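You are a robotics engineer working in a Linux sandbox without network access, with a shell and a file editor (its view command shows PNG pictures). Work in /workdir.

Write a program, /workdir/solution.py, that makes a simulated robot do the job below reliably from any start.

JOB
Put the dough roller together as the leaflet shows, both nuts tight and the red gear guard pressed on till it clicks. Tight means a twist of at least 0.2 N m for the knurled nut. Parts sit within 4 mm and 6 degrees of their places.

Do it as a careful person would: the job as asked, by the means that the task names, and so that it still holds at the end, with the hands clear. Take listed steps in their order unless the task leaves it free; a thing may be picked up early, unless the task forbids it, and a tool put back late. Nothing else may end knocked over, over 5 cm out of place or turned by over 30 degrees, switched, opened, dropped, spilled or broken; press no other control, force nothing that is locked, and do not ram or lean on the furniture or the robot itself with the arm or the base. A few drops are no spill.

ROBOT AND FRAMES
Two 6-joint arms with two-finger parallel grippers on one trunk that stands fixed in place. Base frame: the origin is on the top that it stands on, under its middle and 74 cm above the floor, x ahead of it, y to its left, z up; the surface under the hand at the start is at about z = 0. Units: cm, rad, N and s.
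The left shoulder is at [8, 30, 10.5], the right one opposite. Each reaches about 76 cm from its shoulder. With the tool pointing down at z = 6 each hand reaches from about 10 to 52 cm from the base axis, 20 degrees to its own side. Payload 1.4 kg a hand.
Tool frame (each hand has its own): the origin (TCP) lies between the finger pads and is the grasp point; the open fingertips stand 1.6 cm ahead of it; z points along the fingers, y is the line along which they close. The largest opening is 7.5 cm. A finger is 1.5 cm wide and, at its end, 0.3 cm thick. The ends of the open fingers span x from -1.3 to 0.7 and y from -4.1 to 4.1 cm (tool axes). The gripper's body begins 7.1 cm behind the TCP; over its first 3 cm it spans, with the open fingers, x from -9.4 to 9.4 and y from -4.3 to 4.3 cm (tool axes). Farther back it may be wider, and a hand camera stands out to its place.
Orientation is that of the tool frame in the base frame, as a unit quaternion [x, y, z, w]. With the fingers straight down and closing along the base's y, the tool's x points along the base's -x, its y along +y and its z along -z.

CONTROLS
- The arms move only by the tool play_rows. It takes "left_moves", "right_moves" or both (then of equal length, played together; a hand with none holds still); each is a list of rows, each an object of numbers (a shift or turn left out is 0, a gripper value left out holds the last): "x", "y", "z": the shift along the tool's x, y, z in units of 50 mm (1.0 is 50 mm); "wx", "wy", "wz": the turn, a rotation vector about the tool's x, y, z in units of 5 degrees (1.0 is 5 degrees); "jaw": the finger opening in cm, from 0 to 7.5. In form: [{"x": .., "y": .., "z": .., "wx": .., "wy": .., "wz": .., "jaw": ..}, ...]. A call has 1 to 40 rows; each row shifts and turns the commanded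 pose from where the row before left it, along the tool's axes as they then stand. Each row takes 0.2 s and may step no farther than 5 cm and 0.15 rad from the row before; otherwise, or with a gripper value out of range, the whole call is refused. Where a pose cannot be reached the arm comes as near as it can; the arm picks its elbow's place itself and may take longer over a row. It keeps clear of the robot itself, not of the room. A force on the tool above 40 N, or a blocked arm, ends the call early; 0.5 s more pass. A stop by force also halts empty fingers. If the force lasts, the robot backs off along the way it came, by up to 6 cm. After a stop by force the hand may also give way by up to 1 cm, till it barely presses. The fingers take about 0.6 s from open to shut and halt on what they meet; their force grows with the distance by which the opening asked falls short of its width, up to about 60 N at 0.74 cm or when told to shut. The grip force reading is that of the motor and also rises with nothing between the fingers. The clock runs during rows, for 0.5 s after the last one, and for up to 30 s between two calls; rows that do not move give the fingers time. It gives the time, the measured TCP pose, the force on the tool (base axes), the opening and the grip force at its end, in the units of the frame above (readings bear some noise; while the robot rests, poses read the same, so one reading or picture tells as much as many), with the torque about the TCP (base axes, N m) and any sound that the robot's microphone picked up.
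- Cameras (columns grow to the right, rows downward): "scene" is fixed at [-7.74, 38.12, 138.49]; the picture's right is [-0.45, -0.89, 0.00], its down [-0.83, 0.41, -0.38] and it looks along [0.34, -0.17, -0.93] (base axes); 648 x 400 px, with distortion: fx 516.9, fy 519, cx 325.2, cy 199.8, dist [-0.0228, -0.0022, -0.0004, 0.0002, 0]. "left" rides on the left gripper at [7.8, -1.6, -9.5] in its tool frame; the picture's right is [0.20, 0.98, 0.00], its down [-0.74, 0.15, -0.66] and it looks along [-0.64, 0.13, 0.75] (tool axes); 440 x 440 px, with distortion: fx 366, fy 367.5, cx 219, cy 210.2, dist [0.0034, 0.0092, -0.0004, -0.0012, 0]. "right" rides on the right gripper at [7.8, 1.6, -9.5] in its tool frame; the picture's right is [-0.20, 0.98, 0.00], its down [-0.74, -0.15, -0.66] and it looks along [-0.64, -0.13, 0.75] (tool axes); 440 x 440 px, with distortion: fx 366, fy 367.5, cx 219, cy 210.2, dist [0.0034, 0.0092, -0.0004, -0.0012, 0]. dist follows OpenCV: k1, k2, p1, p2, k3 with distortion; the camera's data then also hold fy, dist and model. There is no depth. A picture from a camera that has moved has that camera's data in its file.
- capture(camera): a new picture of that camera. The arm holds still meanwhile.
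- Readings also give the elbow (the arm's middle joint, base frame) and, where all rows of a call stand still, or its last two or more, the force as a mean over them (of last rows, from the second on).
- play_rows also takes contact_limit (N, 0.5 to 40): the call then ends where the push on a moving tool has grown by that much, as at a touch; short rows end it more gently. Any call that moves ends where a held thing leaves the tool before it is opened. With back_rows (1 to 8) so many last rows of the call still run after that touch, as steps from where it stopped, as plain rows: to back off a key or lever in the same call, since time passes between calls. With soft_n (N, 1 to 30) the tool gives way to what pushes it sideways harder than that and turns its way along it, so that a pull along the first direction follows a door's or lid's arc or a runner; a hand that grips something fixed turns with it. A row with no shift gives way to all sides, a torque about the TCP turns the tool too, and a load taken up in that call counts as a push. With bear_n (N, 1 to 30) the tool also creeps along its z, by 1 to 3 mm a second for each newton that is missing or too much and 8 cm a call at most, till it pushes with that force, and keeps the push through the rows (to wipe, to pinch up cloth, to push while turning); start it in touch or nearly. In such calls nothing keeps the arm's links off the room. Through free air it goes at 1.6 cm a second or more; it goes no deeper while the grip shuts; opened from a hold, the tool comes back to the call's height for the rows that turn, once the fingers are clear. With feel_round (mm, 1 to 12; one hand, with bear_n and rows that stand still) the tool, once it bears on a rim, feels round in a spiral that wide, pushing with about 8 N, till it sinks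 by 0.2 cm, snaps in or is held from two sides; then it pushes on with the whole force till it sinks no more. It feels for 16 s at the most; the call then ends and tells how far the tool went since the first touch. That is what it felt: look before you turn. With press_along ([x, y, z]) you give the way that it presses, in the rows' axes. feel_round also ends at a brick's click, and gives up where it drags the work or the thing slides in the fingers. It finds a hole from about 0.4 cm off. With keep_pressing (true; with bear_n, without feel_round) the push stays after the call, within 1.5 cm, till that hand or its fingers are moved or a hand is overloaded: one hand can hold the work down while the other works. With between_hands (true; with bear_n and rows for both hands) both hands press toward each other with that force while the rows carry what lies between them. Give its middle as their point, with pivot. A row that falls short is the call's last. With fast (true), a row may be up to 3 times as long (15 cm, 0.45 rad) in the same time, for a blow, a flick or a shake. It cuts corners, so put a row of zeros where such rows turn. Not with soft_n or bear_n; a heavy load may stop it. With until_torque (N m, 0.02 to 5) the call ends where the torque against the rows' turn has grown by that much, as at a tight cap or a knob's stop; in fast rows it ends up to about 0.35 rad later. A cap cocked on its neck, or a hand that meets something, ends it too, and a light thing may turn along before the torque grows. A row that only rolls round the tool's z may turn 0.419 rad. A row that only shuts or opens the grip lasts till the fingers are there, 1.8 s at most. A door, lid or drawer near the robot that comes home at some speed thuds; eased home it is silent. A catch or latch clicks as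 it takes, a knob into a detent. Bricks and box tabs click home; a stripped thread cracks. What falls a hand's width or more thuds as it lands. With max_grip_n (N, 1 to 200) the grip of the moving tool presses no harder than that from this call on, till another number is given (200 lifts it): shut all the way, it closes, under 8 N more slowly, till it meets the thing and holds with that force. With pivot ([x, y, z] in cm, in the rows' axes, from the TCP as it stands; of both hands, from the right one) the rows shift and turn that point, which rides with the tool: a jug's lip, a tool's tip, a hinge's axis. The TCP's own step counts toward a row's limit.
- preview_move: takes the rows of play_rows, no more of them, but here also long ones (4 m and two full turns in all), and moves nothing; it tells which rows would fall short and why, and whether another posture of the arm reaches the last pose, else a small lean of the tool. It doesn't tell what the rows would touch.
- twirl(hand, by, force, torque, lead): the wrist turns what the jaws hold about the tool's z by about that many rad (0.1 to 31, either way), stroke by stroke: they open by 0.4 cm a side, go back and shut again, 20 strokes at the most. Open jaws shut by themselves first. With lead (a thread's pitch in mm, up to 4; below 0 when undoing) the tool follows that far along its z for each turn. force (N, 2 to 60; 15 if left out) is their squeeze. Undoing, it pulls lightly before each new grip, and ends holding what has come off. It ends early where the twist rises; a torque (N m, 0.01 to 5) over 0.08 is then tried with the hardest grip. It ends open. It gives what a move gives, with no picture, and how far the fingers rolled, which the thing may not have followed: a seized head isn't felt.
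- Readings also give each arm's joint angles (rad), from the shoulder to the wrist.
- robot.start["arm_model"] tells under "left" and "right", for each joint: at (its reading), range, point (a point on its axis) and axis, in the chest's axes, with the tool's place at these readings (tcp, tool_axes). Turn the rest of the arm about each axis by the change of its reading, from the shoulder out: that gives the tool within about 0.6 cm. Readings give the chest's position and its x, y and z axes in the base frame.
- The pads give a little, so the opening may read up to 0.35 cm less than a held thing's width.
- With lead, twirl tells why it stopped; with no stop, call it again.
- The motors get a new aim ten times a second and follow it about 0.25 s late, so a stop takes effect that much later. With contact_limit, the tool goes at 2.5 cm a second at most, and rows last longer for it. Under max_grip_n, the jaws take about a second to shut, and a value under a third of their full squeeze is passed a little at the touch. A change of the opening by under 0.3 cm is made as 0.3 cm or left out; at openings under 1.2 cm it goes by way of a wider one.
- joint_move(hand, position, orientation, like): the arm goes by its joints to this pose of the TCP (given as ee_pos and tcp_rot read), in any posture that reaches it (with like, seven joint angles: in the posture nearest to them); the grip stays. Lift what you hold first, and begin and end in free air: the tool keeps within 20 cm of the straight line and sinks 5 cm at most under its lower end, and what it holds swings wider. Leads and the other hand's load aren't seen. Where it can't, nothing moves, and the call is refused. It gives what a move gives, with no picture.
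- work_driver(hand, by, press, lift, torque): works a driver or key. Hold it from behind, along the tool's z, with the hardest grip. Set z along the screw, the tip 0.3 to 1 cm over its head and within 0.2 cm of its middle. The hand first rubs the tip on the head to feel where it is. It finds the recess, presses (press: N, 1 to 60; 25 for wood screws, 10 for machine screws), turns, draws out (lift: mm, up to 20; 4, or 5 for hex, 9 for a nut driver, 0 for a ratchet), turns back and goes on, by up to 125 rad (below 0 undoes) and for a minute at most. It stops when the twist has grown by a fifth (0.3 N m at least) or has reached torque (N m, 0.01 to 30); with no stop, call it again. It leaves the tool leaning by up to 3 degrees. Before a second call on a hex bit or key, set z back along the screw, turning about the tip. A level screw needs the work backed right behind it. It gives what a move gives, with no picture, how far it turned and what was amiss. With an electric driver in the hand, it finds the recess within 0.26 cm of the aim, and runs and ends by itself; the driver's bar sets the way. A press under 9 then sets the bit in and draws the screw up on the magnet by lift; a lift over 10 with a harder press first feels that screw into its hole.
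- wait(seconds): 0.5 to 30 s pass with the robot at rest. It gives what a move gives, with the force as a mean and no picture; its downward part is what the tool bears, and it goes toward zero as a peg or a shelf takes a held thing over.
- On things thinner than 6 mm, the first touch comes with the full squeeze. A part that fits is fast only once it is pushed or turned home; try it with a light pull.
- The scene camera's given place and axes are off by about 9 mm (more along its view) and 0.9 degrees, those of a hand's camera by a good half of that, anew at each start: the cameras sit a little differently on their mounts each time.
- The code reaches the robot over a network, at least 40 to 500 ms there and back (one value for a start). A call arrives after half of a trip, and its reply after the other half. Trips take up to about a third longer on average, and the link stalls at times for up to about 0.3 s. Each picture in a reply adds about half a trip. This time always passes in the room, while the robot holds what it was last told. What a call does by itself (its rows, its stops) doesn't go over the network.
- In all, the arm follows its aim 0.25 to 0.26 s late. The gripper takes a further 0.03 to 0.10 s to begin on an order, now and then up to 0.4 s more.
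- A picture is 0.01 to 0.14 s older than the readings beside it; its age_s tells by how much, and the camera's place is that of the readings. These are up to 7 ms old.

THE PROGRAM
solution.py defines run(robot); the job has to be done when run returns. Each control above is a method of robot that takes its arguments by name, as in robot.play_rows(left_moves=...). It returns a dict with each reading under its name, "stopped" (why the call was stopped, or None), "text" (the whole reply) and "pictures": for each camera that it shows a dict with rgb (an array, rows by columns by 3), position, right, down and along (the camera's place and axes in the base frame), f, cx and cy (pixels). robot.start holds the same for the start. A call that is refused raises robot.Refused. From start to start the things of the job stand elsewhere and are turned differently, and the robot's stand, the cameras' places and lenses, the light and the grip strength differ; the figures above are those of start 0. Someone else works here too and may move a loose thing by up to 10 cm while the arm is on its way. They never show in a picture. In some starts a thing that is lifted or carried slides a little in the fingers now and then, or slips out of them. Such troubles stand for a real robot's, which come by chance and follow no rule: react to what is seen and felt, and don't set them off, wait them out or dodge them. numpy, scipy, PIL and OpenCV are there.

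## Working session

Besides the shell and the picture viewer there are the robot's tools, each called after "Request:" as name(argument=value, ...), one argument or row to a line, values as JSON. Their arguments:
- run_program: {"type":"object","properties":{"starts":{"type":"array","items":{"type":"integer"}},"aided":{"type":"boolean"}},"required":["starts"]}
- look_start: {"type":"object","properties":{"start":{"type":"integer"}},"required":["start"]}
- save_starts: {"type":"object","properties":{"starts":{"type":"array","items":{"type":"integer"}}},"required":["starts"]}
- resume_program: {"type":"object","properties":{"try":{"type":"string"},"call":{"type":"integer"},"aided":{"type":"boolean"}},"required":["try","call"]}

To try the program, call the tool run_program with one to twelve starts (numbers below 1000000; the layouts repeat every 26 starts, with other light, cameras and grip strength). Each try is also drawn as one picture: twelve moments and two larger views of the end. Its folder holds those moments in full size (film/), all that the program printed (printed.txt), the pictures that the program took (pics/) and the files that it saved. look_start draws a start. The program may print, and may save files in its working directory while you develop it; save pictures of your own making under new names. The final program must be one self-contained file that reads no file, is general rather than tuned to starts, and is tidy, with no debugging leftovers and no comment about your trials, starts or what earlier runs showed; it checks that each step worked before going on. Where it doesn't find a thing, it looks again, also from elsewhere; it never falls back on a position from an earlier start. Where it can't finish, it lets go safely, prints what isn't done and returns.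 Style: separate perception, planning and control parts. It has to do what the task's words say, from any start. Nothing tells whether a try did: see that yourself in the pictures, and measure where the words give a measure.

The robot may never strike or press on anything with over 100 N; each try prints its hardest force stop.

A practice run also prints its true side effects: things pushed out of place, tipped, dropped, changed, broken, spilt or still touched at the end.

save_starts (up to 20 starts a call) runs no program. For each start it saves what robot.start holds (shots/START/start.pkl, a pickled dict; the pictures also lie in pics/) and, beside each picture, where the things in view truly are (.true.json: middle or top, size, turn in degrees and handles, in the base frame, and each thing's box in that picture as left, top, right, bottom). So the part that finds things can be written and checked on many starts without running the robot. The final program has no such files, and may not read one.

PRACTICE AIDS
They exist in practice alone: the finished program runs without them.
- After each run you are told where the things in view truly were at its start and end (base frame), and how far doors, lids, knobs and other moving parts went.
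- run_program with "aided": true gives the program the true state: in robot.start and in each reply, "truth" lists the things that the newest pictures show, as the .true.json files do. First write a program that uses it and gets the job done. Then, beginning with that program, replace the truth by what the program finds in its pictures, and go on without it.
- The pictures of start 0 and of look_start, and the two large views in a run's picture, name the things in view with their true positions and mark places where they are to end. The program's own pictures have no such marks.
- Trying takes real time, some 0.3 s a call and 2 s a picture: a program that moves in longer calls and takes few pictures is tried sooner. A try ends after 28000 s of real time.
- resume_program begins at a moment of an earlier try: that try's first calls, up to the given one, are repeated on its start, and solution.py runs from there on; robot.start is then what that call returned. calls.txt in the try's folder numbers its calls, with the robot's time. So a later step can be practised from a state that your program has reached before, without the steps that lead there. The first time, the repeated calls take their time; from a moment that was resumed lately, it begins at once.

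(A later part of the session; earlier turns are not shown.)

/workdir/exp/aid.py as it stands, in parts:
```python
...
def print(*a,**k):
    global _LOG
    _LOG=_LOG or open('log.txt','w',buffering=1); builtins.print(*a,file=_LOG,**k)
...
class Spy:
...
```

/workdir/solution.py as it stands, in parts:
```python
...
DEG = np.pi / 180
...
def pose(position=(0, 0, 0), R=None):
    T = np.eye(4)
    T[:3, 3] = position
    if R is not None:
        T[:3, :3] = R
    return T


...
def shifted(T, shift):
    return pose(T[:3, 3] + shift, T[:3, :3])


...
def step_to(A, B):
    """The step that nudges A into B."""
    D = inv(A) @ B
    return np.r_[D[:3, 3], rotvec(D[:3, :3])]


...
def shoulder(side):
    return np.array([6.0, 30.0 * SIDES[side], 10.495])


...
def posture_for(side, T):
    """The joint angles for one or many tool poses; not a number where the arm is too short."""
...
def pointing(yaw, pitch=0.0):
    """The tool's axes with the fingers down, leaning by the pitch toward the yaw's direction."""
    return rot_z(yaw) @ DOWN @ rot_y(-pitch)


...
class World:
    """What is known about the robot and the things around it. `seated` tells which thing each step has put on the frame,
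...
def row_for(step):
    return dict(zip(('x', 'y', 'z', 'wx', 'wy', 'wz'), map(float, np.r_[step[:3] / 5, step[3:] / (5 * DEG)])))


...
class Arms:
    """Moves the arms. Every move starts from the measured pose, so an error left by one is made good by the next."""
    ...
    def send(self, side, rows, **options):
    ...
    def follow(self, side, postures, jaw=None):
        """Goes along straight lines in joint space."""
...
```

```bash
cd /workdir; cut -c1-210 runs/023_start0/log.txt | head -150; cat runs/023_start0/printed.txt | tail -5
```

```text
  #0 + leaflet [ 67.4   8.   -0.  -93.1   0. ]
  #0 + frame [25.9 17.  -0.   5.   0. ]
  #0 + plate [ 60.2 -13.1  -0.  107.1   0. ]
  #0 + plate [ 56.2  12.4  -0.  168.4   0. ]
  #0 + handwheel roll [ 53.2  42.    4.6 -77.3   0. ]
  #0 + guard [ 20.9  52.4  -0.  -97.1   0. ]
  #0 + roll rest [ 48.8  41.   -0.  101.4   0. ]
  #0 + plate rest [ 48.2 -10.2  -0.   93.9   0. ]
  #0 + rolling pin [ 65.5 -42.6   0.   -2.5   0. ]
  #0 + cap [ 31.6 -14.   -0.  145.    0. ]
  #0 + cap [29.  -0.7 -0.  80.   0. ]
  #0 + tall bearing [ 13.  -16.5  -0.  125.    0. ]
  #0 + short bearing [ 37. -28.  -0. 110.   0.]
  #0 + tall bearing [ 38.5 -19.6  -0.  135.    0. ]
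  #0 + short bearing [44.6  7.9 -0.  -5.   0. ]
  #0 + nut [24.1 39.5 -0.   0.   0. ]
  #0 + nut [17.8  0.2 -0.   5.   0. ]
  #5 + leaflet [ 67.4   7.8  -0.  -92.1   0. ]
  #5 + frame [25.9 17.  -0.   6.6  0. ]
  #5 + plate [ 60.2 -13.1  -0.  107.1   0. ]
  #5 + plate [ 56.2  12.4  -0.  168.4   0. ]
  #5 + handwheel roll [ 53.2  42.    4.6 -77.3   0. ]
  #5 + plain roll [ 44.5  40.    4.6 -77.1   0. ]
  #5 + guard [ 20.9  52.4  -0.  -97.1   0. ]
  #5 + roll rest [ 49.1  40.9   0.  101.4   0. ]
  #5 + plate rest [ 48.2 -10.2  -0.   93.9   0. ]
  #5 + rolling pin [ 67.  -43.1   0.    0.    0. ]
  #5 + cap [ 31.6 -14.   -0.  145.    0. ]
  #5 + cap [29.  -0.7 -0.  80.   0. ]
  #5 + tall bearing [ 38.5 -19.6  -0.  135.    0. ]
  #5 + tall bearing [ 12.8 -16.4  -0.  125.    0. ]
  #5 + short bearing [ 37. -28.  -0. 115.   0.]
  #5 + short bearing [44.6  7.9 -0.  -5.   0. ]
  #5 + nut [24.1 39.5 -0.   0.   0. ]
  #5 + nut [17.8  0.2 -0.   5.   0. ]
SAVED 5 t15 cpu 8
  #8 frame l 0.67/974 [25.8 17.1  0.   7.2  0. ]
  #10 frame l 0.67/1199 [25.6 17.1  0.1  6.2  0.2]
  #12 frame l 0.67/1124 [25.6 17.   0.1  5.9  0.1]
  #14 recognise short bearing True 0.69/507 [44.5  7.6 -0.2 -7.9  1.4]
== #14 t37 carry short bearing left cost 2.8 final from [ 44.5   7.6  -0.2 172.1   1.4] to [  32.7   17.8    4.5 -174.2    0. ] grip [   0.    -0.2    1.9 -122.   122.    10.7] 2.4
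  #16 thing short bearing True 0.69/473 [ 44.4   7.6  -0.1 172.1   1.8]
  #19 l {'max_grip_n': 200}  [44.45, 6.94, 2.59] F [-0.3, -0.7, 0.1] M [0.01, 0.02, 0.03] o 2.34 
  #21 held True 0.72/282 [   0.47    0.03    2.32  121.24 -121.8   -11.9 ]
  #23 held True 0.70/263 [   0.47    0.03    2.32  121.24 -121.8   -11.9 ]
     off z11.6 [-0.19  0.54  1.51] 0.9deg frame 0.74/433 F [-0.8  0.1 -1.4]
  #25 held True 0.70/262 [   0.47    0.03    2.32  121.24 -121.8   -11.9 ]
     off z11.6 [ 0.34 -0.11  0.14] 0.5deg frame 0.70/440 F [1.1 0.1 1.1]
  #27 held True 0.70/263 [   0.47    0.03    2.32  121.24 -121.8   -11.9 ]
     off z11.6 [ 0.06 -0.14 -0.11] 0.3deg frame 0.71/433 F [ 2.5 -0.8  1.2]
  #28 tap 
  #29 held True 0.70/256 [   0.47    0.03    2.32  121.24 -121.8   -11.9 ]
     off z4.5 [-0.29  0.06  6.65] 0.5deg frame 0.73/439 F [ 0.4 -0.2  5.1]
  #30 tap 
  #31 held True 0.70/264 [   0.47    0.03    2.32  121.24 -121.8   -11.9 ]
     off z4.5 [ 0.13 -0.14  6.64] 0.6deg frame 0.72/427 F [ 1.6 -1.4  6.9]
  #32 tap 0.6
  #33 held True 0.70/228 [   0.47    0.03    2.32  121.24 -121.8   -11.9 ]
     off z4.5 [-0.02 -0.15  5.78] 0.8deg frame 0.70/453 F [-1.  -0.3 -2.1]
  #34 l {'contact_limit': 8} STOP:row 16 (left hand): touch [32.72, 16.71, 7.23] F [0.1, 0.9, -1.1] M [-0.01, 0.02, -0.04] o 2.34 
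  #35 l {'contact_limit': 8} STOP:row 2 (left hand): touch [32.72, 16.78, 7.21] F [-1.8, 2.2, -1.6] M [-0.07, -0.06, -0.03] o 2.34 
  #36 held True 0.64/104 [   0.47    0.03    2.32  121.24 -121.8   -11.9 ]
     off z4.5 [-0.01 -0.17  0.05] 0.9deg frame 0.68/470 F [-1.8  2.2 -1.6]
  #39 frame l 0.72/506 [25.6 17.   0.   5.7  0.4]
  #39 thing short bearing True 0.73/220 [32.6 17.6  4.4  5.8  1.6]
     off_seat [-0.02 -0.12 -0.1  -0.72 -1.19  0.03]
SAVED 39 t85 cpu 20
  #43 frame r 0.67/978 [25.7 17.1  0.   6.   0. ]
  #45 frame r 0.65/796 [25.7 17.1  0.   6.1  0. ]
  #47 frame r 0.65/974 [25.8 17.1  0.1  6.2  0.2]
  #49 recognise short bearing True 0.69/256 [ 37.1 -28.1  -0.2 112.5   0.5]
== #49 t114 carry short bearing right cost 5.2 final from [ 37.1 -28.1  -0.2 -67.5   0.5] to [18.7 16.4  4.5  6.2  0. ] grip [   0.     0.8    2.7 -116.4  116.4   20.5] 2.4
  #51 thing short bearing True 0.70/471 [ 37.1 -27.9  -0.3 -67.3   0.7]
  #54 r {'max_grip_n': 200}  [37.96, -27.61, 2.26] F [0.8, -0.6, 2.0] M [0.0, 0.09, -0.01] o 2.34 
  #56 held True 0.72/317 [   1.71    0.04    2.13  117.16 -114.88  -21.25]
  #57 r {}  [25.12, 17.41, 40.92] F [0.1, 0.3, -0.8] M [-0.03, -0.03, 0.01] o 2.34 {'right hand out of reach, approached as far as the arm can': "row 28 (row 28: the arm can't take that pose from this posture; 
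Setback: no free path for the right arm
  #57 free_hands
Setback: the right arm does not reach
  #57 free_hands
Setback: the right arm does not reach
SAVED 57 t132 cpu 33
  #58 - cap [ 31.6 -14.   -0.  145.    0. ]
  #58 + cap [ 40.5 -12.1  -0.  140.    0. ]
Setback: no free path for the right arm
  #58 free_hands
Setback: the right arm does not reach
  #58 free_hands
Setback: the right arm does not reach
SAVED 58 t132 cpu 38
Setback: no free path for the right arm
  #59 free_hands
Setback: the right arm does not reach
  #59 free_hands
Setback: the right arm does not reach
SAVED 59 t132 cpu 42
Setback: no free path for the right arm
  #60 free_hands
Setback: the right arm does not reach
  #60 free_hands
Setback: the right arm does not reach
SAVED 60 t132 cpu 47
Setback: no free path for the right arm
  #61 free_hands
Setback: the right arm does not reach
  #61 free_hands
Setback: the right arm does not reach
SAVED 61 t132 cpu 52
Setback: no free path for the right arm
  #62 free_hands
Setback: the right arm does not reach
  #62 free_hands
Setback: the right arm does not reach
SAVED 62 t132 cpu 58
Setback: no free path for the right arm
  #63 free_hands
Setback: the right arm does not reach
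  #63 free_hands
Setback: the right arm does not reach
SAVED 63 t132 cpu 62
Setback: no free path for the right arm
  #64 free_hands
Setback: the right arm does not reach
  #64 free_hands
Setback: the right arm does not reach
SAVED 64 t132 cpu 67
Setback: no free path for the right arm
  #65 free_hands
Setback: the right arm does not reach
  #65 free_hands
Setback: the right arm does not reach
SAVED 65 t132 cpu 71
Setback: no free path for the right arm
  #66 free_hands
Setback: the right arm does not reach
  #66 free_hands
Setback: the right arm does not reach
SAVED 66 t132 cpu 76
Setback: no free path for the right arm
  #67 free_hands
Setback: the right arm does not reach
  #67 free_hands
Setback: the right arm does not reach
SAVED 67 t132 cpu 81
Setback: no free path for the right arm
  #68 free_hands
Setback: the right arm does not reach
  #68 free_hands
Setback: the right arm does not reach
SAVED 68 t132 cpu 87
```

```bash
cd /workdir; grep -h "#57 r" runs/023_start0/log.txt | cut -c1-600; sed -n 55,60p runs/023_start0/calls.txt | cut -c1-400; ls runs/023_start0 runs/023_start0/pics | head -30; for s in 2 3 9; do echo "=== $s"; grep -v "^  #[0-9]* +\|held True\|free_hands" runs/023_start$s/log.txt | cut -c1-260 | head -60; done
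```

```text
  #57 r {}  [25.12, 17.41, 40.92] F [0.1, 0.3, -0.8] M [-0.03, -0.03, 0.01] o 2.34 {'right hand out of reach, approached as far as the arm can': "row 28 (row 28: the arm can't take that pose from this posture; short by 0.8 cm and 0.035 rad)"}
55 123.4 s play_rows
56 123.5 s capture
57 131.8 s play_rows
58 134.5 s capture
59 139.4 s capture
60 143.9 s capture
runs/023_start0:
calls.txt
film
film.png
log.txt
ov
pics
printed.txt
solution.py
st

runs/023_start0/pics:
000_left.json
000_left.png
000_right.json
000_right.png
000_scene.json
000_scene.png
007_scene.json
007_scene.png
008_scene.json
008_scene.png
011_left.json
011_left.png
013_left.json
013_left.png
016_left.json
016_left.png
019_left.json
019_left.png
=== 2
SAVED 5 t16 cpu 9
  #8 frame l 0.66/1310 [27.   7.7  0.  95.2  0. ]
  #10 frame l 0.63/1339 [26.8  7.7  0.  94.   0.1]
  #12 frame l 0.68/1136 [26.8  7.8  0.  93.9  0.1]
  #14 recognise short bearing True 0.63/470 [ 10.8 -17.4   0.4 167.3   1.3]
== #14 t38 carry short bearing left cost 2.9 final from [ 10.8 -17.4   0.4 167.3   1.3] to [ 27.3   0.7   4.5 -86.    0. ] grip [   0.    -0.2    1.9 -122.   122.    10.7] 2.4
  #15 l {}  [10.64, -17.63, 6.22] F [0.9, -2.9, 0.3] M [0.04, 0.04, 0.04] o 4.2 {'left hand out of reach, approached as far as the arm can': 'row 17 (row 17: the arm would meet the other arm; short by 0.8 cm and 0.035 rad)'}
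  #16 thing short bearing True 0.67/474 [ 10.8 -17.4   0.6 167.8   1.8]
  #18 l {'contact_limit': 12}  [10.64, -17.62, 6.19] F [0.2, -0.2, 0.3] M [0.05, 0.03, 0.0] o 4.2 {'left hand out of reach, approached as far as the arm can': 'row 1 (row 1: the arm would meet the other arm; short by 0.4 cm and 0.0 rad)'}
Setback: the fingers do not get round the short bearing
  #19 l {}  [10.82, -17.59, 8.41] F [0.5, 3.9, -0.9] M [-0.01, 0.02, 0.03] o 4.2 {'left hand out of reach, approached as far as the arm can': 'row 1 (row 1: the arm would meet the other arm; short by 2.9 cm and 0.035 rad)'}
SAVED 20 t56 cpu 18
  #23 recognise short bearing True 0.63/471 [ 10.8 -17.4   0.4 167.3   1.2]
== #23 t65 carry short bearing left cost 2.9 final from [ 10.8 -17.4   0.4 -12.7   1.2] to [27.3  0.7  4.5 94.   0. ] grip [  0.    0.2   1.9 122.  122.  -10.7] 2.4
  #24 l {}  [10.66, -17.17, 6.34] F [-0.1, -2.0, 0.5] M [0.0, 0.0, 0.05] o 4.2 {'left hand out of reach, approached as far as the arm can': 'row 16 (row 16: the arm would meet the other arm; short by 0.6 cm and 0.035 rad)'}
  #25 thing short bearing True 0.67/474 [ 10.8 -17.5   0.6 -12.3   1.6]
  #27 l {'contact_limit': 12}  [10.66, -17.16, 5.94] F [0.5, -1.0, 0.5] M [0.02, 0.01, 0.0] o 4.2 {'left hand out of reach, approached as far as the arm can': 'row 1 (row 1: the arm would meet the other arm; short by 0.4 cm and 0.0 rad)'}
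Setback: the fingers do not get round the short bearing
  #28 l {}  [11.08, -16.25, 11.77] F [-0.4, 2.6, -1.6] M [-0.05, -0.01, 0.01] o 4.2 {'left hand out of reach, approached as far as the arm can': 'row 3 (row 3: joint 4 at its end (1 is at the shoulder); short by 1.1 cm and 0.0 rad)'}
  #29 l {}  [11.34, -16.08, 11.7] F [0.0, -2.3, 0.8] M [0.0, -0.04, 0.0] o 4.2 {'left hand out of reach, approached as far as the arm can': 'row 1 (row 1: joint 4 at its end (1 is at the shoulder); short by 3.0 cm and 0.07 rad)'}
  #30 l {}  [5.92, 0.9, 12.85] F [0.7, -3.1, 1.4] M [0.02, 0.01, 0.01] o 4.2 {'left hand out of reach, approached as far as the arm can': "row 6 (row 6: the arm would meet the robot's body; short by 2.2 cm and 0.087 rad)"}
SAVED 32 t86 cpu 22
  #34 l {}  [11.51, -16.77, 10.49] F [0.2, -3.6, 1.1] M [0.04, -0.02, -0.03] o 4.2 {'left hand out of reach, approached as far as the arm can': 'row 39 (row 39: the arm would meet the other arm; short by 0.7 cm and 0.017 rad)'}
  #35 recognise short bearing True 0.67/434 [ 10.7 -17.5   0.5 167.6   1.7]
== #35 t97 carry short bearing left cost 4.4 final from [ 10.7 -17.5   0.5 -12.4   1.7] to [27.3  0.7  4.5 94.   0. ] grip [  0.    1.4   2.6 122.  122.  -10.7] 2.4
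  #37 thing short bearing True 0.68/391 [ 10.7 -17.5   0.6 -12.4   1.7]
  #38 l {}  [11.0, -16.84, 6.09] F [0.6, -7.1, 1.1] M [0.03, -0.06, 0.08] o 4.2 {'left hand out of reach, approached as far as the arm can': 'row 1 (row 1: the arm would meet the other arm; short by 0.6 cm and 0.017 rad)'}
  #39 l {'contact_limit': 12}  [10.94, -16.69, 3.71] F [-0.9, 5.5, -1.9] M [-0.02, -0.03, -0.05] o 4.2 {'left hand out of reach, approached as far as the arm can': "row 6 (row 6: the arm would meet the robot's body; short by 0.5 cm and 0.0 rad)"}
Setback: the fingers do not get round the short bearing
SAVED 42 t116 cpu 27
  #44 l {}  [11.45, -16.92, 10.81] F [0.1, -5.7, 1.6] M [0.03, 0.0, 0.0] o 4.2 {'left hand out of reach, approached as far as the arm can': 'row 39 (row 39: the arm would meet the other arm; short by 0.6 cm and 0.017 rad)'}
  #45 recognise short bearing True 0.67/436 [ 10.8 -17.5   0.6 167.7   1.7]
== #45 t127 carry short bearing left cost 4.4 final from [ 10.8 -17.5   0.6 167.7   1.7] to [ 27.3   0.7   4.5 -86.    0. ] grip [   0.    -1.4    2.6 -122.   122.    10.7] 2.4
  #47 thing short bearing True 0.68/380 [ 10.7 -17.4   0.7 167.7   1.9]
  #48 l {}  [10.79, -16.72, 6.15] F [0.9, -1.1, 0.1] M [0.01, 0.0, -0.02] o 4.2 {'left hand out of reach, approached as far as the arm can': 'row 1 (row 1: the arm would meet the other arm; short by 0.6 cm and 0.017 rad)'}
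  #49 l {'contact_limit': 12}  [10.89, -16.83, 4.23] F [0.5, -0.5, 0.9] M [0.04, -0.02, 0.04] o 4.2 {'left hand out of reach, approached as far as the arm can': "row 6 (row 6: the arm would meet the robot's body; short by 0.5 cm and 0.0 rad)"}
Setback: the fingers do not get round the short bearing
SAVED 52 t145 cpu 31
  #55 recognise short bearing True 0.67/466 [ 10.7 -17.6   0.5 167.7   1.6]
== #55 t156 carry short bearing left cost 4.9 final from [ 10.7 -17.6   0.5 167.7   1.6] to [ 27.3   0.7   4.5 -86.    0. ] grip [   0.    -0.4    2.  -116.4  116.4   20.5] 2.4
  #56 l {}  [10.46, -17.81, 6.08] F [-0.5, 5.5, -1.0] M [-0.03, -0.07, 0.02] o 4.2 {'left hand out of reach, approached as far as the arm can': "row 5 (row 5: the arm would meet the robot's body; short by 0.5 cm and 0.0 rad)"}
  #57 thing short bearing True 0.67/468 [ 10.7 -17.5   0.6 167.5   1.7]
  #59 l {'contact_limit': 12}  [10.35, -17.77, 5.72] F [1.0, 0.0, 0.6] M [0.0, -0.02, -0.01] o 4.2 {'left hand out of reach, approached as far as the arm can': "row 2 (row 2: the arm would meet the robot's body; short by 0.5 cm and 0.0 rad)"}
Setback: the fingers do not get round the short bearing
  #60 l {}  [10.49, -17.74, 11.08] F [0.1, 1.0, -1.4] M [0.0, -0.03, 0.02] o 4.2 {'left hand out of reach, approached as far as the arm can': 'row 3 (row 3: the arm would meet the other arm; short by 0.8 cm and 0.0 rad)'}
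SAVED 62 t173 cpu 36
  #65 recognise short bearing True 0.69/473 [ 10.7 -17.6   0.6 167.6   1.6]
== #65 t184 carry short bearing left cost 4.9 final from [ 10.7 -17.6   0.6 -12.4   1.6] to [27.3  0.7  4.5 94.   0. ] grip [  0.    0.4   2.  116.4 116.4 -20.5] 2.4
  #66 l {}  [10.24, -17.76, 6.25] F [-0.4, -0.4, 0.0] M [0.06, 0.02, -0.02] o 4.2 {'left hand out of reach, approached as far as the arm can': "row 5 (row 5: the arm would meet the robot's body; short by 0.3 cm and 0.0 rad)"}
  #67 thing short bearing True 0.67/468 [ 10.7 -17.5   0.6 -12.6   1.7]
  #69 l {'contact_limit': 12}  [10.22, -17.74, 5.91] F [0.0, -0.5, 0.6] M [0.02, -0.05, -0.01] o 4.2 {'left hand out of reach, approached as far as the arm can': "row 1 (row 1: the arm would meet the robot's body; short by 0.5 cm and 0.0 rad)"}
Setback: the fingers do not get round the short bearing
  #70 l {}  [10.24, -17.55, 8.42] F [-0.9, 4.8, -2.0] M [-0.09, -0.05, 0.0] o 4.2 {'left hand out of reach, approached as far as the arm can': 'row 1 (row 1: the arm would meet the other arm; short by 1.2 cm and 0.0 rad)'}
SAVED 72 t200 cpu 39
  #75 frame r 0.65/1046 [27.3  8.2  0.  95.6  0.1]
  #77 frame r 0.61/1281 [27.7  8.1 -0.1 97.5  0.4]
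  #79 frame r 0.59/1241 [ 28.4   8.2   0.1 100.8   0.2]
  #81 recognise short bearing True 0.56/348 [  8.2 -16.7   0.1 165.9   0.9]
== #81 t218 carry short bearing left cost 6.3 final from [  8.2 -16.7   0.1 -14.1   0.9] to [ 27.   15.2   4.5 101.    0. ] grip [  0.    1.1   2.5 127.3 127.3   0. ] 2.4
  #83 l {}  [11.02, -13.92, 7.32] F [-0.9, 7.9, -2.6] M [-0.05, 0.05, 0.02] o 4.2 {'left hand out of reach, approached as far as the arm can': 'row 38 (row 38: the arm would meet the other arm; short by 1.2 cm and 0.035 rad)'}
=== 3
SAVED 5 t15 cpu 10
  #8 frame l 0.69/925 [ 29.5  39.1   0.  -88.8   0. ]
  #10 frame l 0.68/1089 [ 29.4  39.2   0.  -87.9   0.2]
  #12 frame l 0.65/1254 [ 29.4  39.2  -0.1 -87.4   0.4]
  #14 recognise short bearing True 0.68/384 [10.6 46.1  0.2 11.4  2.3]
== #14 t36 carry short bearing left cost 2.8 final from [10.6 46.1  0.2 11.4  2.3] to [ 29.2  46.4   4.5 -87.4   0. ] grip [   0.    -0.2    1.9 -122.   122.    10.7] 2.4
  #16 thing short bearing True 0.67/473 [10.6 46.2  0.2 11.2  2.8]
  #19 l {'max_grip_n': 200}  [11.13, 44.43, 1.95] F [0.8, 0.0, 1.0] M [-0.03, 0.0, -0.05] o 2.35 
     off z11.6 [-0.34 -0.03  1.46] 0.4deg frame 0.70/307 F [ 0.2 -2.4 -1. ]
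     off z11.6 [ 0.   -0.21 -0.22] 0.8deg frame 0.70/260 F [0.4 1.2 0.2]
  #26 tap 
     off z4.5 [0.12 0.15 6.6 ] 1.2deg frame 0.72/252 F [0.8 1.9 6.3]
  #28 tap 
     off z4.5 [-0.12  0.18  5.74] 0.6deg frame 0.70/269 F [1.9 0.3 1.3]
     off z4.5 [-0.04  0.41 -0.21] 1.0deg frame 0.62/317 F [2.2 1.1 3. ]
  #34 frame l 0.67/331 [ 29.6  39.4  -0.  -87.7   0.3]
  #34 thing short bearing True 0.57/210 [ 29.6  46.6   4.4 -87.7   0.7]
     off_seat [-0.05  0.3  -0.15  0.18  0.47  0.07]
SAVED 34 t71 cpu 22
  #39 frame r 0.61/1173 [ 29.4  39.2  -0.  -88.1   0. ]
  #41 frame r 0.67/1327 [ 29.4  39.2   0.1 -88.2   0.2]
  #43 frame r 0.65/980 [ 29.5  39.1   0.  -88.8   0.2]
  #45 recognise short bearing True 0.62/507 [11.5 21.7 -0.  25.   0.3]
== #45 t116 carry short bearing right cost 9.0 stop from [11.5 21.7 -0.  25.   0.3] to [16.  12.  -0.  58.4  0. ] grip [   0.    -0.7    2.  -110.4  110.4   29.6] 2.4
  #46 r {}  [12.53, 19.71, 6.31] F [-0.7, 1.0, 1.0] M [-0.02, -0.01, 0.0] o 3.23 {'right hand out of reach, approached as far as the arm can': "row 23 (row 23: the arm would meet the robot's body; short by 1.5 cm and 0.052 rad)"}
  #48 r {}  [12.34, 20.13, 6.0] F [0.4, -0.5, 0.7] M [-0.01, 0.03, -0.02] o 3.23 {'right hand out of reach, approached as far as the arm can': "row 2 (row 2: the arm would meet the robot's body; short by 0.8 cm and 0.035 rad)"}
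Setback: the right arm fell short
SAVED 50 t137 cpu 36
  #53 thing short bearing True 0.61/502 [11.5 21.8 -0.1 25.   0.3]
== #53 t148 carry short bearing right cost 9.0 stop from [  11.5   21.8   -0.1 -155.     0.3] to [  16.    12.    -0.  -121.6    0. ] grip [  0.    0.7   2.  110.4 110.4 -29.6] 2.4
  #54 r {}  [10.86, 19.37, 7.16] F [-0.7, -2.0, -0.4] M [0.02, 0.0, -0.01] o 3.23 {'right hand out of reach, approached as far as the arm can': "row 18 (row 18: the arm would meet the robot's body; short by 0.5 cm and 0.07 rad)"}
  #56 r {}  [11.06, 19.4, 7.16] F [-1.2, -5.2, -2.2] M [0.04, -0.01, -0.03] o 3.23 {'right hand out of reach, approached as far as the arm can': "row 2 (row 2: the arm would meet the robot's body; short by 0.4 cm and 0.052 rad)"}
Setback: the right arm fell short
SAVED 58 t170 cpu 42
  #59 - tall bearing [  5.5  15.5  -0.  100.    0. ]
  #62 thing short bearing True 0.67/450 [  11.3   22.2   -0.1 -154.7    1.6]
== #62 t183 carry short bearing right cost 10.5 stop from [  11.3   22.2   -0.1 -154.7    1.6] to [  16.    12.    -0.  -121.6    0. ] grip [  0.    1.9   2.6 110.4 110.4 -29.6] 2.4
  #63 r {}  [12.34, 19.94, 6.18] F [2.2, 5.7, 1.2] M [-0.05, 0.01, 0.05] o 4.22 {'right hand out of reach, approached as far as the arm can': "row 11 (row 11: the arm would meet the robot's body; short by 0.5 cm and 0.017 rad)"}
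  #64 thing short bearing True 0.66/376 [  11.3   22.     0.1 -154.8    0.9]
  #66 r {'contact_limit': 12}  [12.27, 19.8, 5.84] F [0.3, 0.5, 0.2] M [-0.04, 0.01, -0.01] o 4.22 {'right hand out of reach, approached as far as the arm can': "row 2 (row 2: the arm would meet the robot's body; short by 0.5 cm and 0.0 rad)"}
Setback: the fingers do not get round the short bearing
SAVED 68 t200 cpu 47
  #72 recognise short bearing True 0.72/408 [11.4 22.1 -0.1 25.2  1. ]
== #72 t213 carry short bearing right cost 10.5 stop from [11.4 22.1 -0.1 25.2  1. ] to [16.  12.  -0.  58.4  0. ] grip [   0.    -1.9    2.6 -110.4  110.4   29.6] 2.4
  #73 r {}  [12.36, 19.9, 5.88] F [0.6, 1.2, 0.3] M [-0.04, -0.02, 0.0] o 4.22 {'right hand out of reach, approached as far as the arm can': "row 12 (row 12: the arm would meet the robot's body; short by 0.8 cm and 0.035 rad)"}
  #74 thing short bearing True 0.64/342 [11.3 22.   0.1 25.3  0.9]
  #76 r {'contact_limit': 12}  [12.31, 19.94, 6.03] F [-0.5, -2.2, -0.2] M [0.01, 0.03, 0.02] o 4.22 {'right hand out of reach, approached as far as the arm can': "row 1 (row 1: the arm would meet the robot's body; short by 0.4 cm and 0.0 rad)"}
Setback: the fingers do not get round the short bearing
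SAVED 78 t230 cpu 53
  #81 recognise short bearing True 0.60/502 [11.4 21.8 -0.1 25.   0.2]
== #81 t240 carry short bearing right cost 11.5 stop from [11.4 21.8 -0.1 25.   0.2] to [16.  12.  -0.  58.4  0. ] grip [   0.    -0.7    2.  -110.4  110.4   29.6] 2.4
  #82 r {}  [12.39, 19.73, 5.61] F [0.0, -1.5, 0.4] M [-0.02, -0.02, 0.01] o 3.23 {'right hand out of reach, approached as far as the arm can': "row 25 (row 25: the arm would meet the robot's body; short by 1.5 cm and 0.052 rad)"}
  #84 r {}  [12.27, 20.05, 5.58] F [0.5, 0.6, -0.2] M [-0.04, -0.05, 0.03] o 3.23 {'right hand out of reach, approached as far as the arm can': "row 2 (row 2: the arm would meet the robot's body; short by 0.7 cm and 0.035 rad)"}
Setback: the right arm fell short
SAVED 86 t260 cpu 59
  #89 thing short bearing True 0.60/502 [11.5 21.8 -0.1 25.   0.3]
== #89 t271 carry short bearing right cost 11.5 stop from [  11.5   21.8   -0.1 -155.     0.3] to [  16.    12.    -0.  -121.6    0. ] grip [  0.    0.7   2.  110.4 110.4 -29.6] 2.4
  #90 r {}  [10.75, 19.12, 7.14] F [-0.9, -2.2, -0.8] M [0.04, 0.03, 0.03] o 3.23 {'right hand out of reach, approached as far as the arm can': "row 18 (row 18: the arm would meet the robot's body; short by 0.7 cm and 0.105 rad)"}
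  #92 r {}  [10.93, 19.17, 7.04] F [-0.2, -0.9, 0.3] M [0.01, 0.01, -0.02] o 3.23 {'right hand out of reach, approached as far as the arm can': "row 2 (row 2: the arm would meet the robot's body; short by 0.4 cm and 0.07 rad)"}
Setback: the right arm fell short
=== 9
SAVED 5 t16 cpu 8
  #8 frame r 0.61/907 [ 23.2 -19.9   0.   96.1   0.1]
  #10 frame r 0.66/929 [ 23.3 -20.   -0.   95.7   0.1]
  #12 frame r 0.62/1085 [ 23.4 -20.    0.1  95.3   0.4]
  #14 recognise short bearing True 0.64/296 [ 22.4 -38.7  -0.1 113.1   1.2]
== #14 t42 carry short bearing right cost 2.8 final from [ 22.4 -38.7  -0.1 -66.9   1.2] to [ 22.7 -12.9   4.5 -84.6   0. ] grip [   0.    -0.2    1.9 -122.   122.    10.7] 2.4
  #16 thing short bearing True 0.67/472 [ 22.4 -38.7   0.  -67.    1.7]
  #19 r {'max_grip_n': 200}  [21.88, -38.34, 1.78] F [0.5, 0.2, 0.6] M [0.0, 0.06, 0.01] o 2.35 
     off z11.6 [-0.31  0.05  1.07] 1.3deg frame 0.71/557 F [ 1.1  1.3 -0.5]
     off z11.6 [-0.05 -0.1   0.02] 0.3deg frame 0.72/515 F [ 0.7  0.3 -0.1]
  #26 tap 
     off z4.5 [ 0.02 -0.17  5.97] 1.0deg frame 0.70/493 F [0.8 0.3 0.5]
  #28 r {'contact_limit': 8} STOP:row 17 (right hand): touch [22.69, -13.93, 6.67] F [0.7, -0.2, -0.9] M [0.02, 0.03, 0.0] o 2.35 
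  #29 r {'contact_limit': 8} STOP:row 2 (right hand): touch [22.7, -13.98, 6.7] F [-0.1, -0.3, -0.4] M [-0.03, 0.06, 0.04] o 2.35 
     off z4.5 [-0.06 -0.07  0.35] 1.3deg frame 0.67/542 F [-0.1 -0.3 -0.4]
  #31 tap 
     off z4.5 [ 0.03 -0.2   0.33] 0.6deg frame 0.68/533 F [-1.1  0.8  9.1]
  #33 tap 0.6
     off z4.5 [ 0.05 -0.26  0.27] 1.5deg frame 0.69/538 F [-3.  -1.9  6.3]
  #35 tap 
     off z4.5 [ 0.06 -0.24  0.32] 0.8deg frame 0.69/536 F [-1.2 -2.9  7.2]
  #37 tap 
     off z4.5 [ 0.04 -0.15  0.31] 0.7deg frame 0.69/539 F [-0.6  0.1  8.6]
  #39 tap 0.6
     off z4.5 [ 0.05 -0.21  0.23] 2.1deg frame 0.67/540 F [-1.8 -1.1  6.2]
  #44 frame r 0.72/529 [ 23.4 -19.9   0.   96.    0.3]
  #44 thing short bearing True 0.55/218 [ 22.5 -12.9   4.8  97.1   0.8]
     off_seat [ 0.    0.16  0.21  0.11 -0.47  1.08]
SAVED 44 t124 cpu 27
  #47 recognise short bearing True 0.66/381 [ 10.9 -43.4  -0.1 115.    0.8]
== #47 t137 carry short bearing right cost 2.8 final from [ 10.9 -43.4  -0.1 -65.    0.8] to [ 24.1 -27.    4.5 -84.    0. ] grip [   0.    -0.2    1.9 -122.   122.    10.7] 2.4
  #49 thing short bearing True 0.66/473 [ 10.9 -43.4  -0.  -64.7   0.8]
  #51 r {'contact_limit': 12}  [11.03, -42.3, 4.12] F [0.4, 1.0, 1.4] M [0.03, 0.06, -0.05] o 4.15 {'right hand out of reach, approached as far as the arm can': "row 2 (row 2: the arm would meet the robot's body; short by 0.4 cm and 0.0 rad)"}
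Setback: the fingers do not get round the short bearing
SAVED 53 t150 cpu 35
  #56 recognise short bearing True 0.68/381 [ 10.9 -43.4   2.3 115.1 178.9]
== #56 t156 carry short bearing right cost 11.0 stop from [ 10.9 -43.4   2.3 -64.9 178.9] to [  18.     0.     2.3 -125.9  105. ] grip [  0.    0.6   0.   29.4  29.4 -86.5] 2.4
  #58 thing short bearing True 0.63/305 [ 10.5 -43.4   2.3 -65.4 179.1]
  #60 r {'contact_limit': 12}  [11.76, -42.35, 5.99] F [-1.1, -0.6, 1.3] M [0.01, -0.05, -0.01] o 4.15 {'right hand out of reach, approached as far as the arm can': "row 1 (row 1: the arm would meet the robot's body; short by 0.4 cm and 0.0 rad)"}
Setback: the fingers do not get round the short bearing
  #61 r {}  [11.98, -42.25, 11.59] F [0.0, 0.6, -0.7] M [-0.05, 0.03, 0.0] o 4.15 {'right hand out of reach, approached as far as the arm can': 'row 3 (row 3: joint 4 at its end (1 is at the shoulder); short by 0.4 cm and 0.0 rad)'}
  #62 r {}  [12.05, -42.27, 11.63] F [-0.5, 1.2, -0.9] M [-0.07, -0.01, 0.03] o 4.15 {'right hand out of reach, approached as far as the arm can': 'row 1 (row 1: joint 4 at its end (1 is at the shoulder); short by 2.3 cm and 0.035 rad)'}
  #63 r {}  [13.07, -41.96, 11.64] F [2.3, 1.7, 0.0] M [-0.02, 0.01, -0.01] o 4.15 {'right hand out of reach, approached as far as the arm can': 'row 2 (row 2: joint 4 at its end (1 is at the shoulder); short by 1.2 cm and 0.14 rad)'}
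  #64 r {}  [14.18, -41.74, 11.75] F [0.1, -0.2, 0.4] M [-0.03, 0.0, 0.01] o 4.15 {'right hand out of reach, approached as far as the arm can': 'row 2 (row 2: joint 4 at its end (1 is at the shoulder); short by 1.1 cm and 0.14 rad)'}
Setback: the right arm fell short
  #65 r {}  [16.15, -41.71, 12.02] F [-0.2, -0.6, 0.7] M [-0.03, 0.05, 0.01] o 4.15 {'right hand out of reach, approached as far as the arm can': "row 3 (row 3: the arm would meet the robot's body; short by 1.0 cm and 0.14 rad)"}
  #66 r {}  [16.15, -41.71, 12.02] F [0.0, -0.1, -0.4] M [-0.06, 0.0, 0.0] o 4.15 {'right hand out of reach, approached as far as the arm can': "row 1 (row 1: the arm would meet the robot's body; short by 0.9 cm and 0.122 rad)"}
  #67 r {}  [16.21, -41.66, 12.04] F [-0.4, -1.2, 0.3] M [-0.01, 0.02, 0.02] o 4.15 {'right hand out of reach, approached as far as the arm can': "row 1 (row 1: the arm would meet the robot's body; short by 0.8 cm and 0.14 rad)"}
  #68 r {}  [16.21, -41.66, 12.04] F [-0.2, -1.4, -0.9] M [-0.03, 0.03, -0.01] o 4.15 {'right hand out of reach, approached as far as the arm can': "row 1 (row 1: the arm would meet the robot's body; short by 0.8 cm and 0.14 rad)"}
Setback: the right arm fell short
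SAVED 68 t181 cpu 40
  #70 r {}  [16.21, -41.65, 12.04] F [-0.4, -0.2, -0.8] M [-0.02, 0.06, 0.03] o 4.15 {'right hand out of reach, approached as far as the arm can': "row 1 (row 1: the arm would meet the robot's body; short by 0.9 cm and 0.14 rad)"}
  #71 r {}  [16.22, -41.65, 12.04] F [-0.6, -0.4, -0.2] M [-0.03, 0.04, 0.01] o 4.15 {'right hand out of reach, approached as far as the arm can': "row 1 (row 1: the arm would meet the robot's body; short by 1.3 cm and 0.122 rad)"}
  #72 r {}  [16.22, -41.65, 12.04] F [-0.2, -1.5, 0.0] M [-0.02, 0.01, 0.0] o 4.15 {'right hand out of reach, approached as far as the arm can': "row 1 (row 1: the arm would meet the robot's body; short by 1.2 cm and 0.122 rad)"}
Setback: the right arm fell short
  #73 r {}  [16.22, -41.65, 12.04] F [0.9, -0.4, -0.4] M [0.0, 0.01, 0.02] o 4.15 {'right hand out of reach, approached as far as the arm can': "row 1 (row 1: the arm would meet the robot's body; short by 1.3 cm and 0.14 rad)"}
SAVED 74 t194 cpu 42
  #77 recognise short bearing True 0.68/316 [ 10.5 -43.4  -0.3 114.6   0.8]
== #77 t201 carry short bearing right cost 2.8 final from [ 10.5 -43.4  -0.3 114.6   0.8] to [ 24.1 -27.    4.5  96.    0. ] grip [  0.    0.2   1.9 122.  122.  -10.7] 2.4
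  #79 thing short bearing True 0.64/472 [ 10.8 -43.4  -0.  115.3   0.2]
```

```bash
cd /workdir; ls runs/023_start2/pics/*scene.png | head -14; cat dev/mont.py; python dev/mont.py /tmp/m.png 3 0.8 $(ls runs/023_start2/pics/*scene.png | sed -n 2,10p)
```

```text
runs/023_start2/pics/000_scene.png
runs/023_start2/pics/007_scene.png
runs/023_start2/pics/008_scene.png
runs/023_start2/pics/027_scene.png
runs/023_start2/pics/043_scene.png
runs/023_start2/pics/056_scene.png
runs/023_start2/pics/069_scene.png
runs/023_start2/pics/081_scene.png
runs/023_start2/pics/093_scene.png
runs/023_start2/pics/112_scene.png
runs/023_start2/pics/119_scene.png
runs/023_start2/pics/126_scene.png
runs/023_start2/pics/133_scene.png
runs/023_start2/pics/140_scene.png
import sys,glob
from PIL import Image
# mont.py out cols scale files...
out,cols,sc=sys.argv[1],int(sys.argv[2]),float(sys.argv[3]); fs=sys.argv[4:]
ims=[Image.open(f).convert('RGB') for f in fs]
ims=[(i.rotate(180) if i.size==(440,440) else i) for i in ims]
ims=[i.resize((int(i.width*sc),int(i.height*sc)),Image.LANCZOS) for i in ims]
w=max(i.width for i in ims);h=max(i.height for i in ims)
W=Image.new('RGB',(w*cols,h*((len(ims)+cols-1)//cols)))
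for k,i in enumerate(ims): W.paste(i,((k%cols)*w,(k//cols)*h))
W.save(out)
```

View /tmp/m.png

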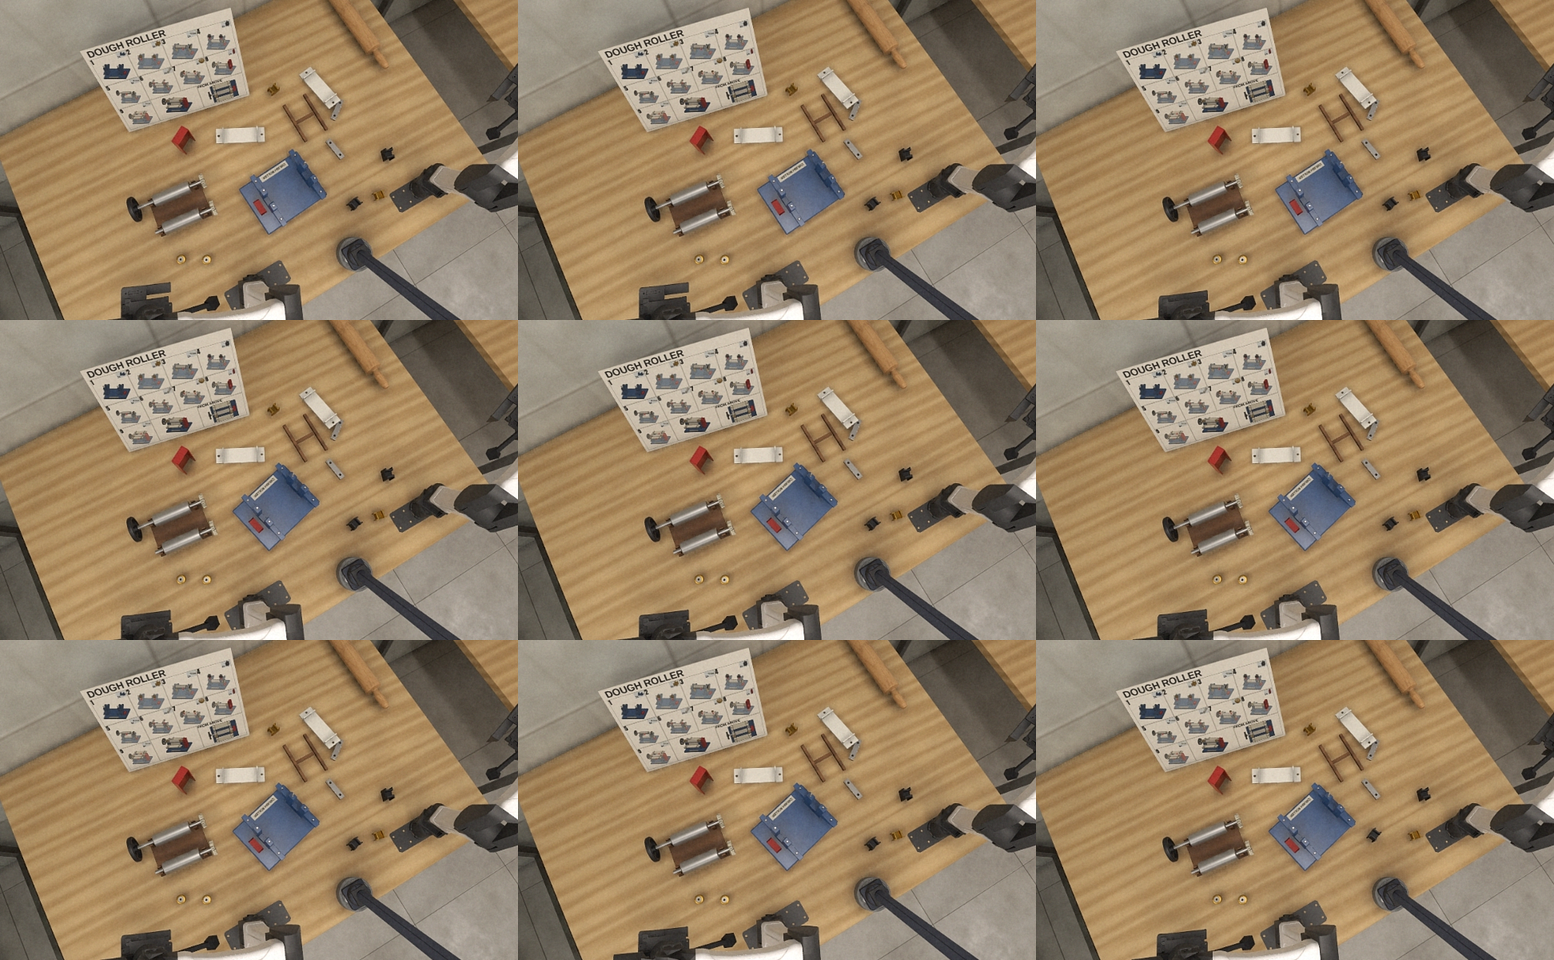

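```bash
cd /workdir; cat > exp/e20.py <<'EOF'
def run(robot):
    global SPY
    SPY=Spy(robot); w=World(); A=Arms(SPY,w); SPY.loud=True
    side='left'
    q0=posture_for(side,pose(shoulder(side)+[20,12,8],pointing(0.5,10*DEG)))
    A.follow(side,[q0]); T0=A.read[side]
    rows=[row_for(step_to(T0,shifted(T0,np.array([-1.0,-0.6,0]))))]*20
    t=time.time(); r=robot.preview_move(left_moves=rows); print('preview',time.time()-t,{k:v for k,v in r.items() if k!='pictures'})
    r=robot.preview_move(left_moves=rows[:12]+[{k:-v for k,v in rows[0].items()}]*12); print('preview',r['text'])
    r=A.send(side,rows); print(r['text'])
    r=A.send(side,[{}]*3)
    r=A.send(side,[row_for(step_to(A.read[side],shifted(A.read[side],np.array([3.0,2.0,0]))))]+[{}]*2)
    r=A.send(side,[row_for(step_to(A.read[side],shifted(A.read[side],np.array([3.0,2.0,0]))))]+[{}]*2)
    up=row_for(step_to(A.read[side],shifted(A.read[side],np.array([0,0,1.0]))))
    r=A.send(side,[up]*12); print(r['text'])
    r=A.send(side,[{}]*3)
    r=A.send(side,[{k:-3*v for k,v in up.items()}]+[{}]*2)
EOF
cat src/*.py exp/aid.py exp/e20.py > solution.py
```

```text
(no output)
```

Request:
run_program(
  starts=[9],
)

```text
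start 9: the program ran to its end; ended at 16 s after 10 calls; force stops 0; side effects: none; picture: runs/024_start9/film.png
truly, at the start (base frame, cm): roller frame middle [22.8, -18.9, 6.9], turned 95.0 degrees; short bearing middle [21.8, -38.7, 1.2], turned 112.0 degrees; tall bearing middle [39.4, -19.9, 2.1], turned 152.0 degrees; bearing cap middle [27.8, -38.2, 0.6], turned 2.0 degrees; short bearing middle [10.5, -43.2, 1.2], turned -66.0 degrees; tall bearing middle [17.8, -50.8, 2.1], turned -8.0 degrees; bearing cap middle [42.7, -54.8, 0.6], turned -165.0 degrees; plain roll middle [34.5, 11.3, 4.6], turned -68.0 degrees; handwheel roll middle [42.0, 16.8, 4.6], turned -68.0 degrees; feed plate middle [41.2, -43.3, 1.8], turned 66.0 degrees; feed plate middle [54.2, -29.9, 0.9], turned 179.0 degrees; knurled nut middle [27.2, -1.3, 0.9], turned 87.0 degrees; knurled nut middle [45.5, -18.5, 0.9], turned -77.0 degrees; gear guard middle [13.3, 14.1, 6.0], turned -102.0 degrees; roll rest middle [38.3, 14.0, 2.4], turned -68.0 degrees; plate rest middle [50.1, -43.3, 0.6], turned -113.0 degrees
truly, at the end (base frame, cm): roller frame middle [22.8, -18.9, 6.9], turned 95.0 degrees; short bearing middle [21.8, -38.7, 1.2], turned 112.0 degrees; tall bearing middle [39.4, -19.9, 2.1], turned 152.0 degrees; bearing cap middle [27.8, -38.2, 0.6], turned 2.0 degrees; short bearing middle [10.5, -43.2, 1.2], turned -66.0 degrees; tall bearing middle [17.8, -50.8, 2.1], turned -8.0 degrees; bearing cap middle [42.7, -54.8, 0.6], turned -165.0 degrees; plain roll middle [34.5, 11.3, 4.6], turned -68.0 degrees; handwheel roll middle [42.0, 16.8, 4.6], turned -68.0 degrees; feed plate middle [41.2, -43.3, 1.8], turned 66.0 degrees; feed plate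 middle [54.2, -29.9, 0.9], turned 179.0 degrees; knurled nut middle [27.2, -1.3, 0.9], turned 87.0 degrees; knurled nut middle [45.5, -18.5, 0.9], turned -77.0 degrees; gear guard middle [13.3, 14.1, 6.0], turned -102.0 degrees; plate rest middle [50.1, -43.3, 0.6], turned -113.0 degrees; roll rest middle [38.3, 14.0, 2.4], turned -68.0 degrees
```

```bash
cd /workdir; cut -c1-900 runs/024_start9/log.txt; tail -3 runs/024_start9/printed.txt
```

```text
  #1 l {}  [26.14, 42.25, 18.54] F [1.3, 0.1, 0.9] M [0.02, -0.01, 0.0] o 7.5 
preview 0.27547144889831543 {'stopped': None, 'text': 'left hand would fall short: row 10, 11, 12, 13, 14, 15, 16, 17, 18, 19, 20 (row 10: joint 4 at its end (1 is at the shoulder); short by 0.9 cm and 0.0 rad; no clear posture reaches the last pose from here)', 'left hand would fall short': 'row 10, 11, 12, 13, 14, 15, 16, 17, 18, 19, 20 (row 10: joint 4 at its end (1 is at the shoulder); short by 0.9 cm and 0.0 rad; no clear posture reaches the last pose from here)'}
preview left hand would fall short: row 10, 11, 12 (row 10: joint 4 at its end (1 is at the shoulder); short by 0.9 cm and 0.0 rad; another posture of the arm reaches the last pose)
  #2 l {}  [16.96, 36.62, 18.52] F [1.5, 1.7, 3.2] M [-0.03, -0.01, -0.05] o 7.5 {'left hand out of reach, approached as far as the arm can': 'row 10 (row 10: joint 4 at its end (1 is at the shoulder); short by 1.0 cm and 0.0 rad)'}
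time: 6.4
left_ee_pos: [16.96, 36.62, 18.52]
left_tcp_rot: [-0.244, 0.966, 0.024, 0.087]
left_contact_force: [1.5, 1.7, 3.2]
left_wrist_torque: [-0.03, -0.01, -0.05]
left_opening: 7.5
left_grasp_force: 0.1
left_joint angles: [-0.536, -0.501, 0.0, 1.934, 1.527, 1.566, -0.04]
left_elbow: [-3.21, 24.58, 33.7]
left hand out of reach, approached as far as the arm can: row 10 (row 10: joint 4 at its end (1 is at the shoulder); short by 1.0 cm and 0.0 rad)
right_ee_pos: [39.59, -29.59, 12.59]
right_tcp_rot: [0.0, 1.0, 0.004, -0.018]
right_contact_force: [-0.5, -0.2, -0.2]
right_wrist_torque: [0.0, -0.01, 0.03]
right_opening: 7.5
right_grasp_force: 0.0
right_joint angles: [0.007, 0.461, 0.0, 1.258, 1.457, 1.564, 0.007]
right_elbow: [19.69, -29.89, 34.11]
left joints allow a turn about the tool's z of: [0.524, -0.524]
chest position: [-0.01, -0.01, 10.51]
chest axes: [[1.0, 0.0, 0.0], [0.0, 1.0, 0.0], [0.0, 0.0, 1.0]]
  #3 l {}  [16.94, 36.6, 18.5] F [0.6, 0.5, -0.2] M [-0.02, -0.01, 0.0] o 7.5 
  #4 l {}  [19.76, 38.37, 18.3] F [-0.4, -0.9, -0.7] M [-0.01, -0.01, 0.06] o 7.5 
  #5 l {}  [22.72, 40.41, 18.27] F [-1.4, -0.2, -0.6] M [0.0, -0.03, 0.03] o 7.5 
  #6 l {}  [22.85, 40.54, 21.17] F [-0.6, -0.1, -0.2] M [0.05, -0.03, -0.01] o 7.5 {'left hand out of reach, approached as far as the arm can': 'row 4 (row 4: joint 4 at its end (1 is at the shoulder); short by 1.2 cm and 0.0 rad)'}
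time: 12.6
left_ee_pos: [22.85, 40.54, 21.17]
left_tcp_rot: [-0.246, 0.965, 0.023, 0.088]
left_contact_force: [-0.6, -0.1, -0.2]
left_wrist_torque: [0.05, -0.03, -0.01]
left_opening: 7.5
left_grasp_force: 0.1
left_joint angles: [-0.553, -0.213, 0.0, 1.646, 1.527, 1.562, -0.052]
left_elbow: [2.9, 28.09, 36.3]
left hand out of reach, approached as far as the arm can: row 4 (row 4: joint 4 at its end (1 is at the shoulder); short by 1.2 cm and 0.0 rad)
right_ee_pos: [39.59, -29.59, 12.59]
right_tcp_rot: [-0.001, 1.0, 0.004, -0.018]
right_contact_force: [0.0, 0.7, 0.1]
right_wrist_torque: [0.01, 0.0, 0.0]
right_opening: 7.5
right_grasp_force: 0.0
right_joint angles: [0.007, 0.461, 0.0, 1.258, 1.457, 1.564, 0.007]
right_elbow: [19.69, -29.89, 34.11]
left joints allow a turn about the tool's z of: [1.047, -1.222]
chest position: [-0.01, -0.01, 10.51]
chest axes: [[1.0, 0.0, 0.0], [0.0, 1.0, 0.0], [0.0, 0.0, 1.0]]
  #7 l {}  [22.86, 40.55, 21.17] F [0.2, -0.4, -0.8] M [0.01, 0.0, 0.01] o 7.5 
  #8 l {}  [22.93, 40.51, 18.13] F [1.3, 0.5, 0.3] M [0.03, 0.03, -0.01] o 7.5 
```

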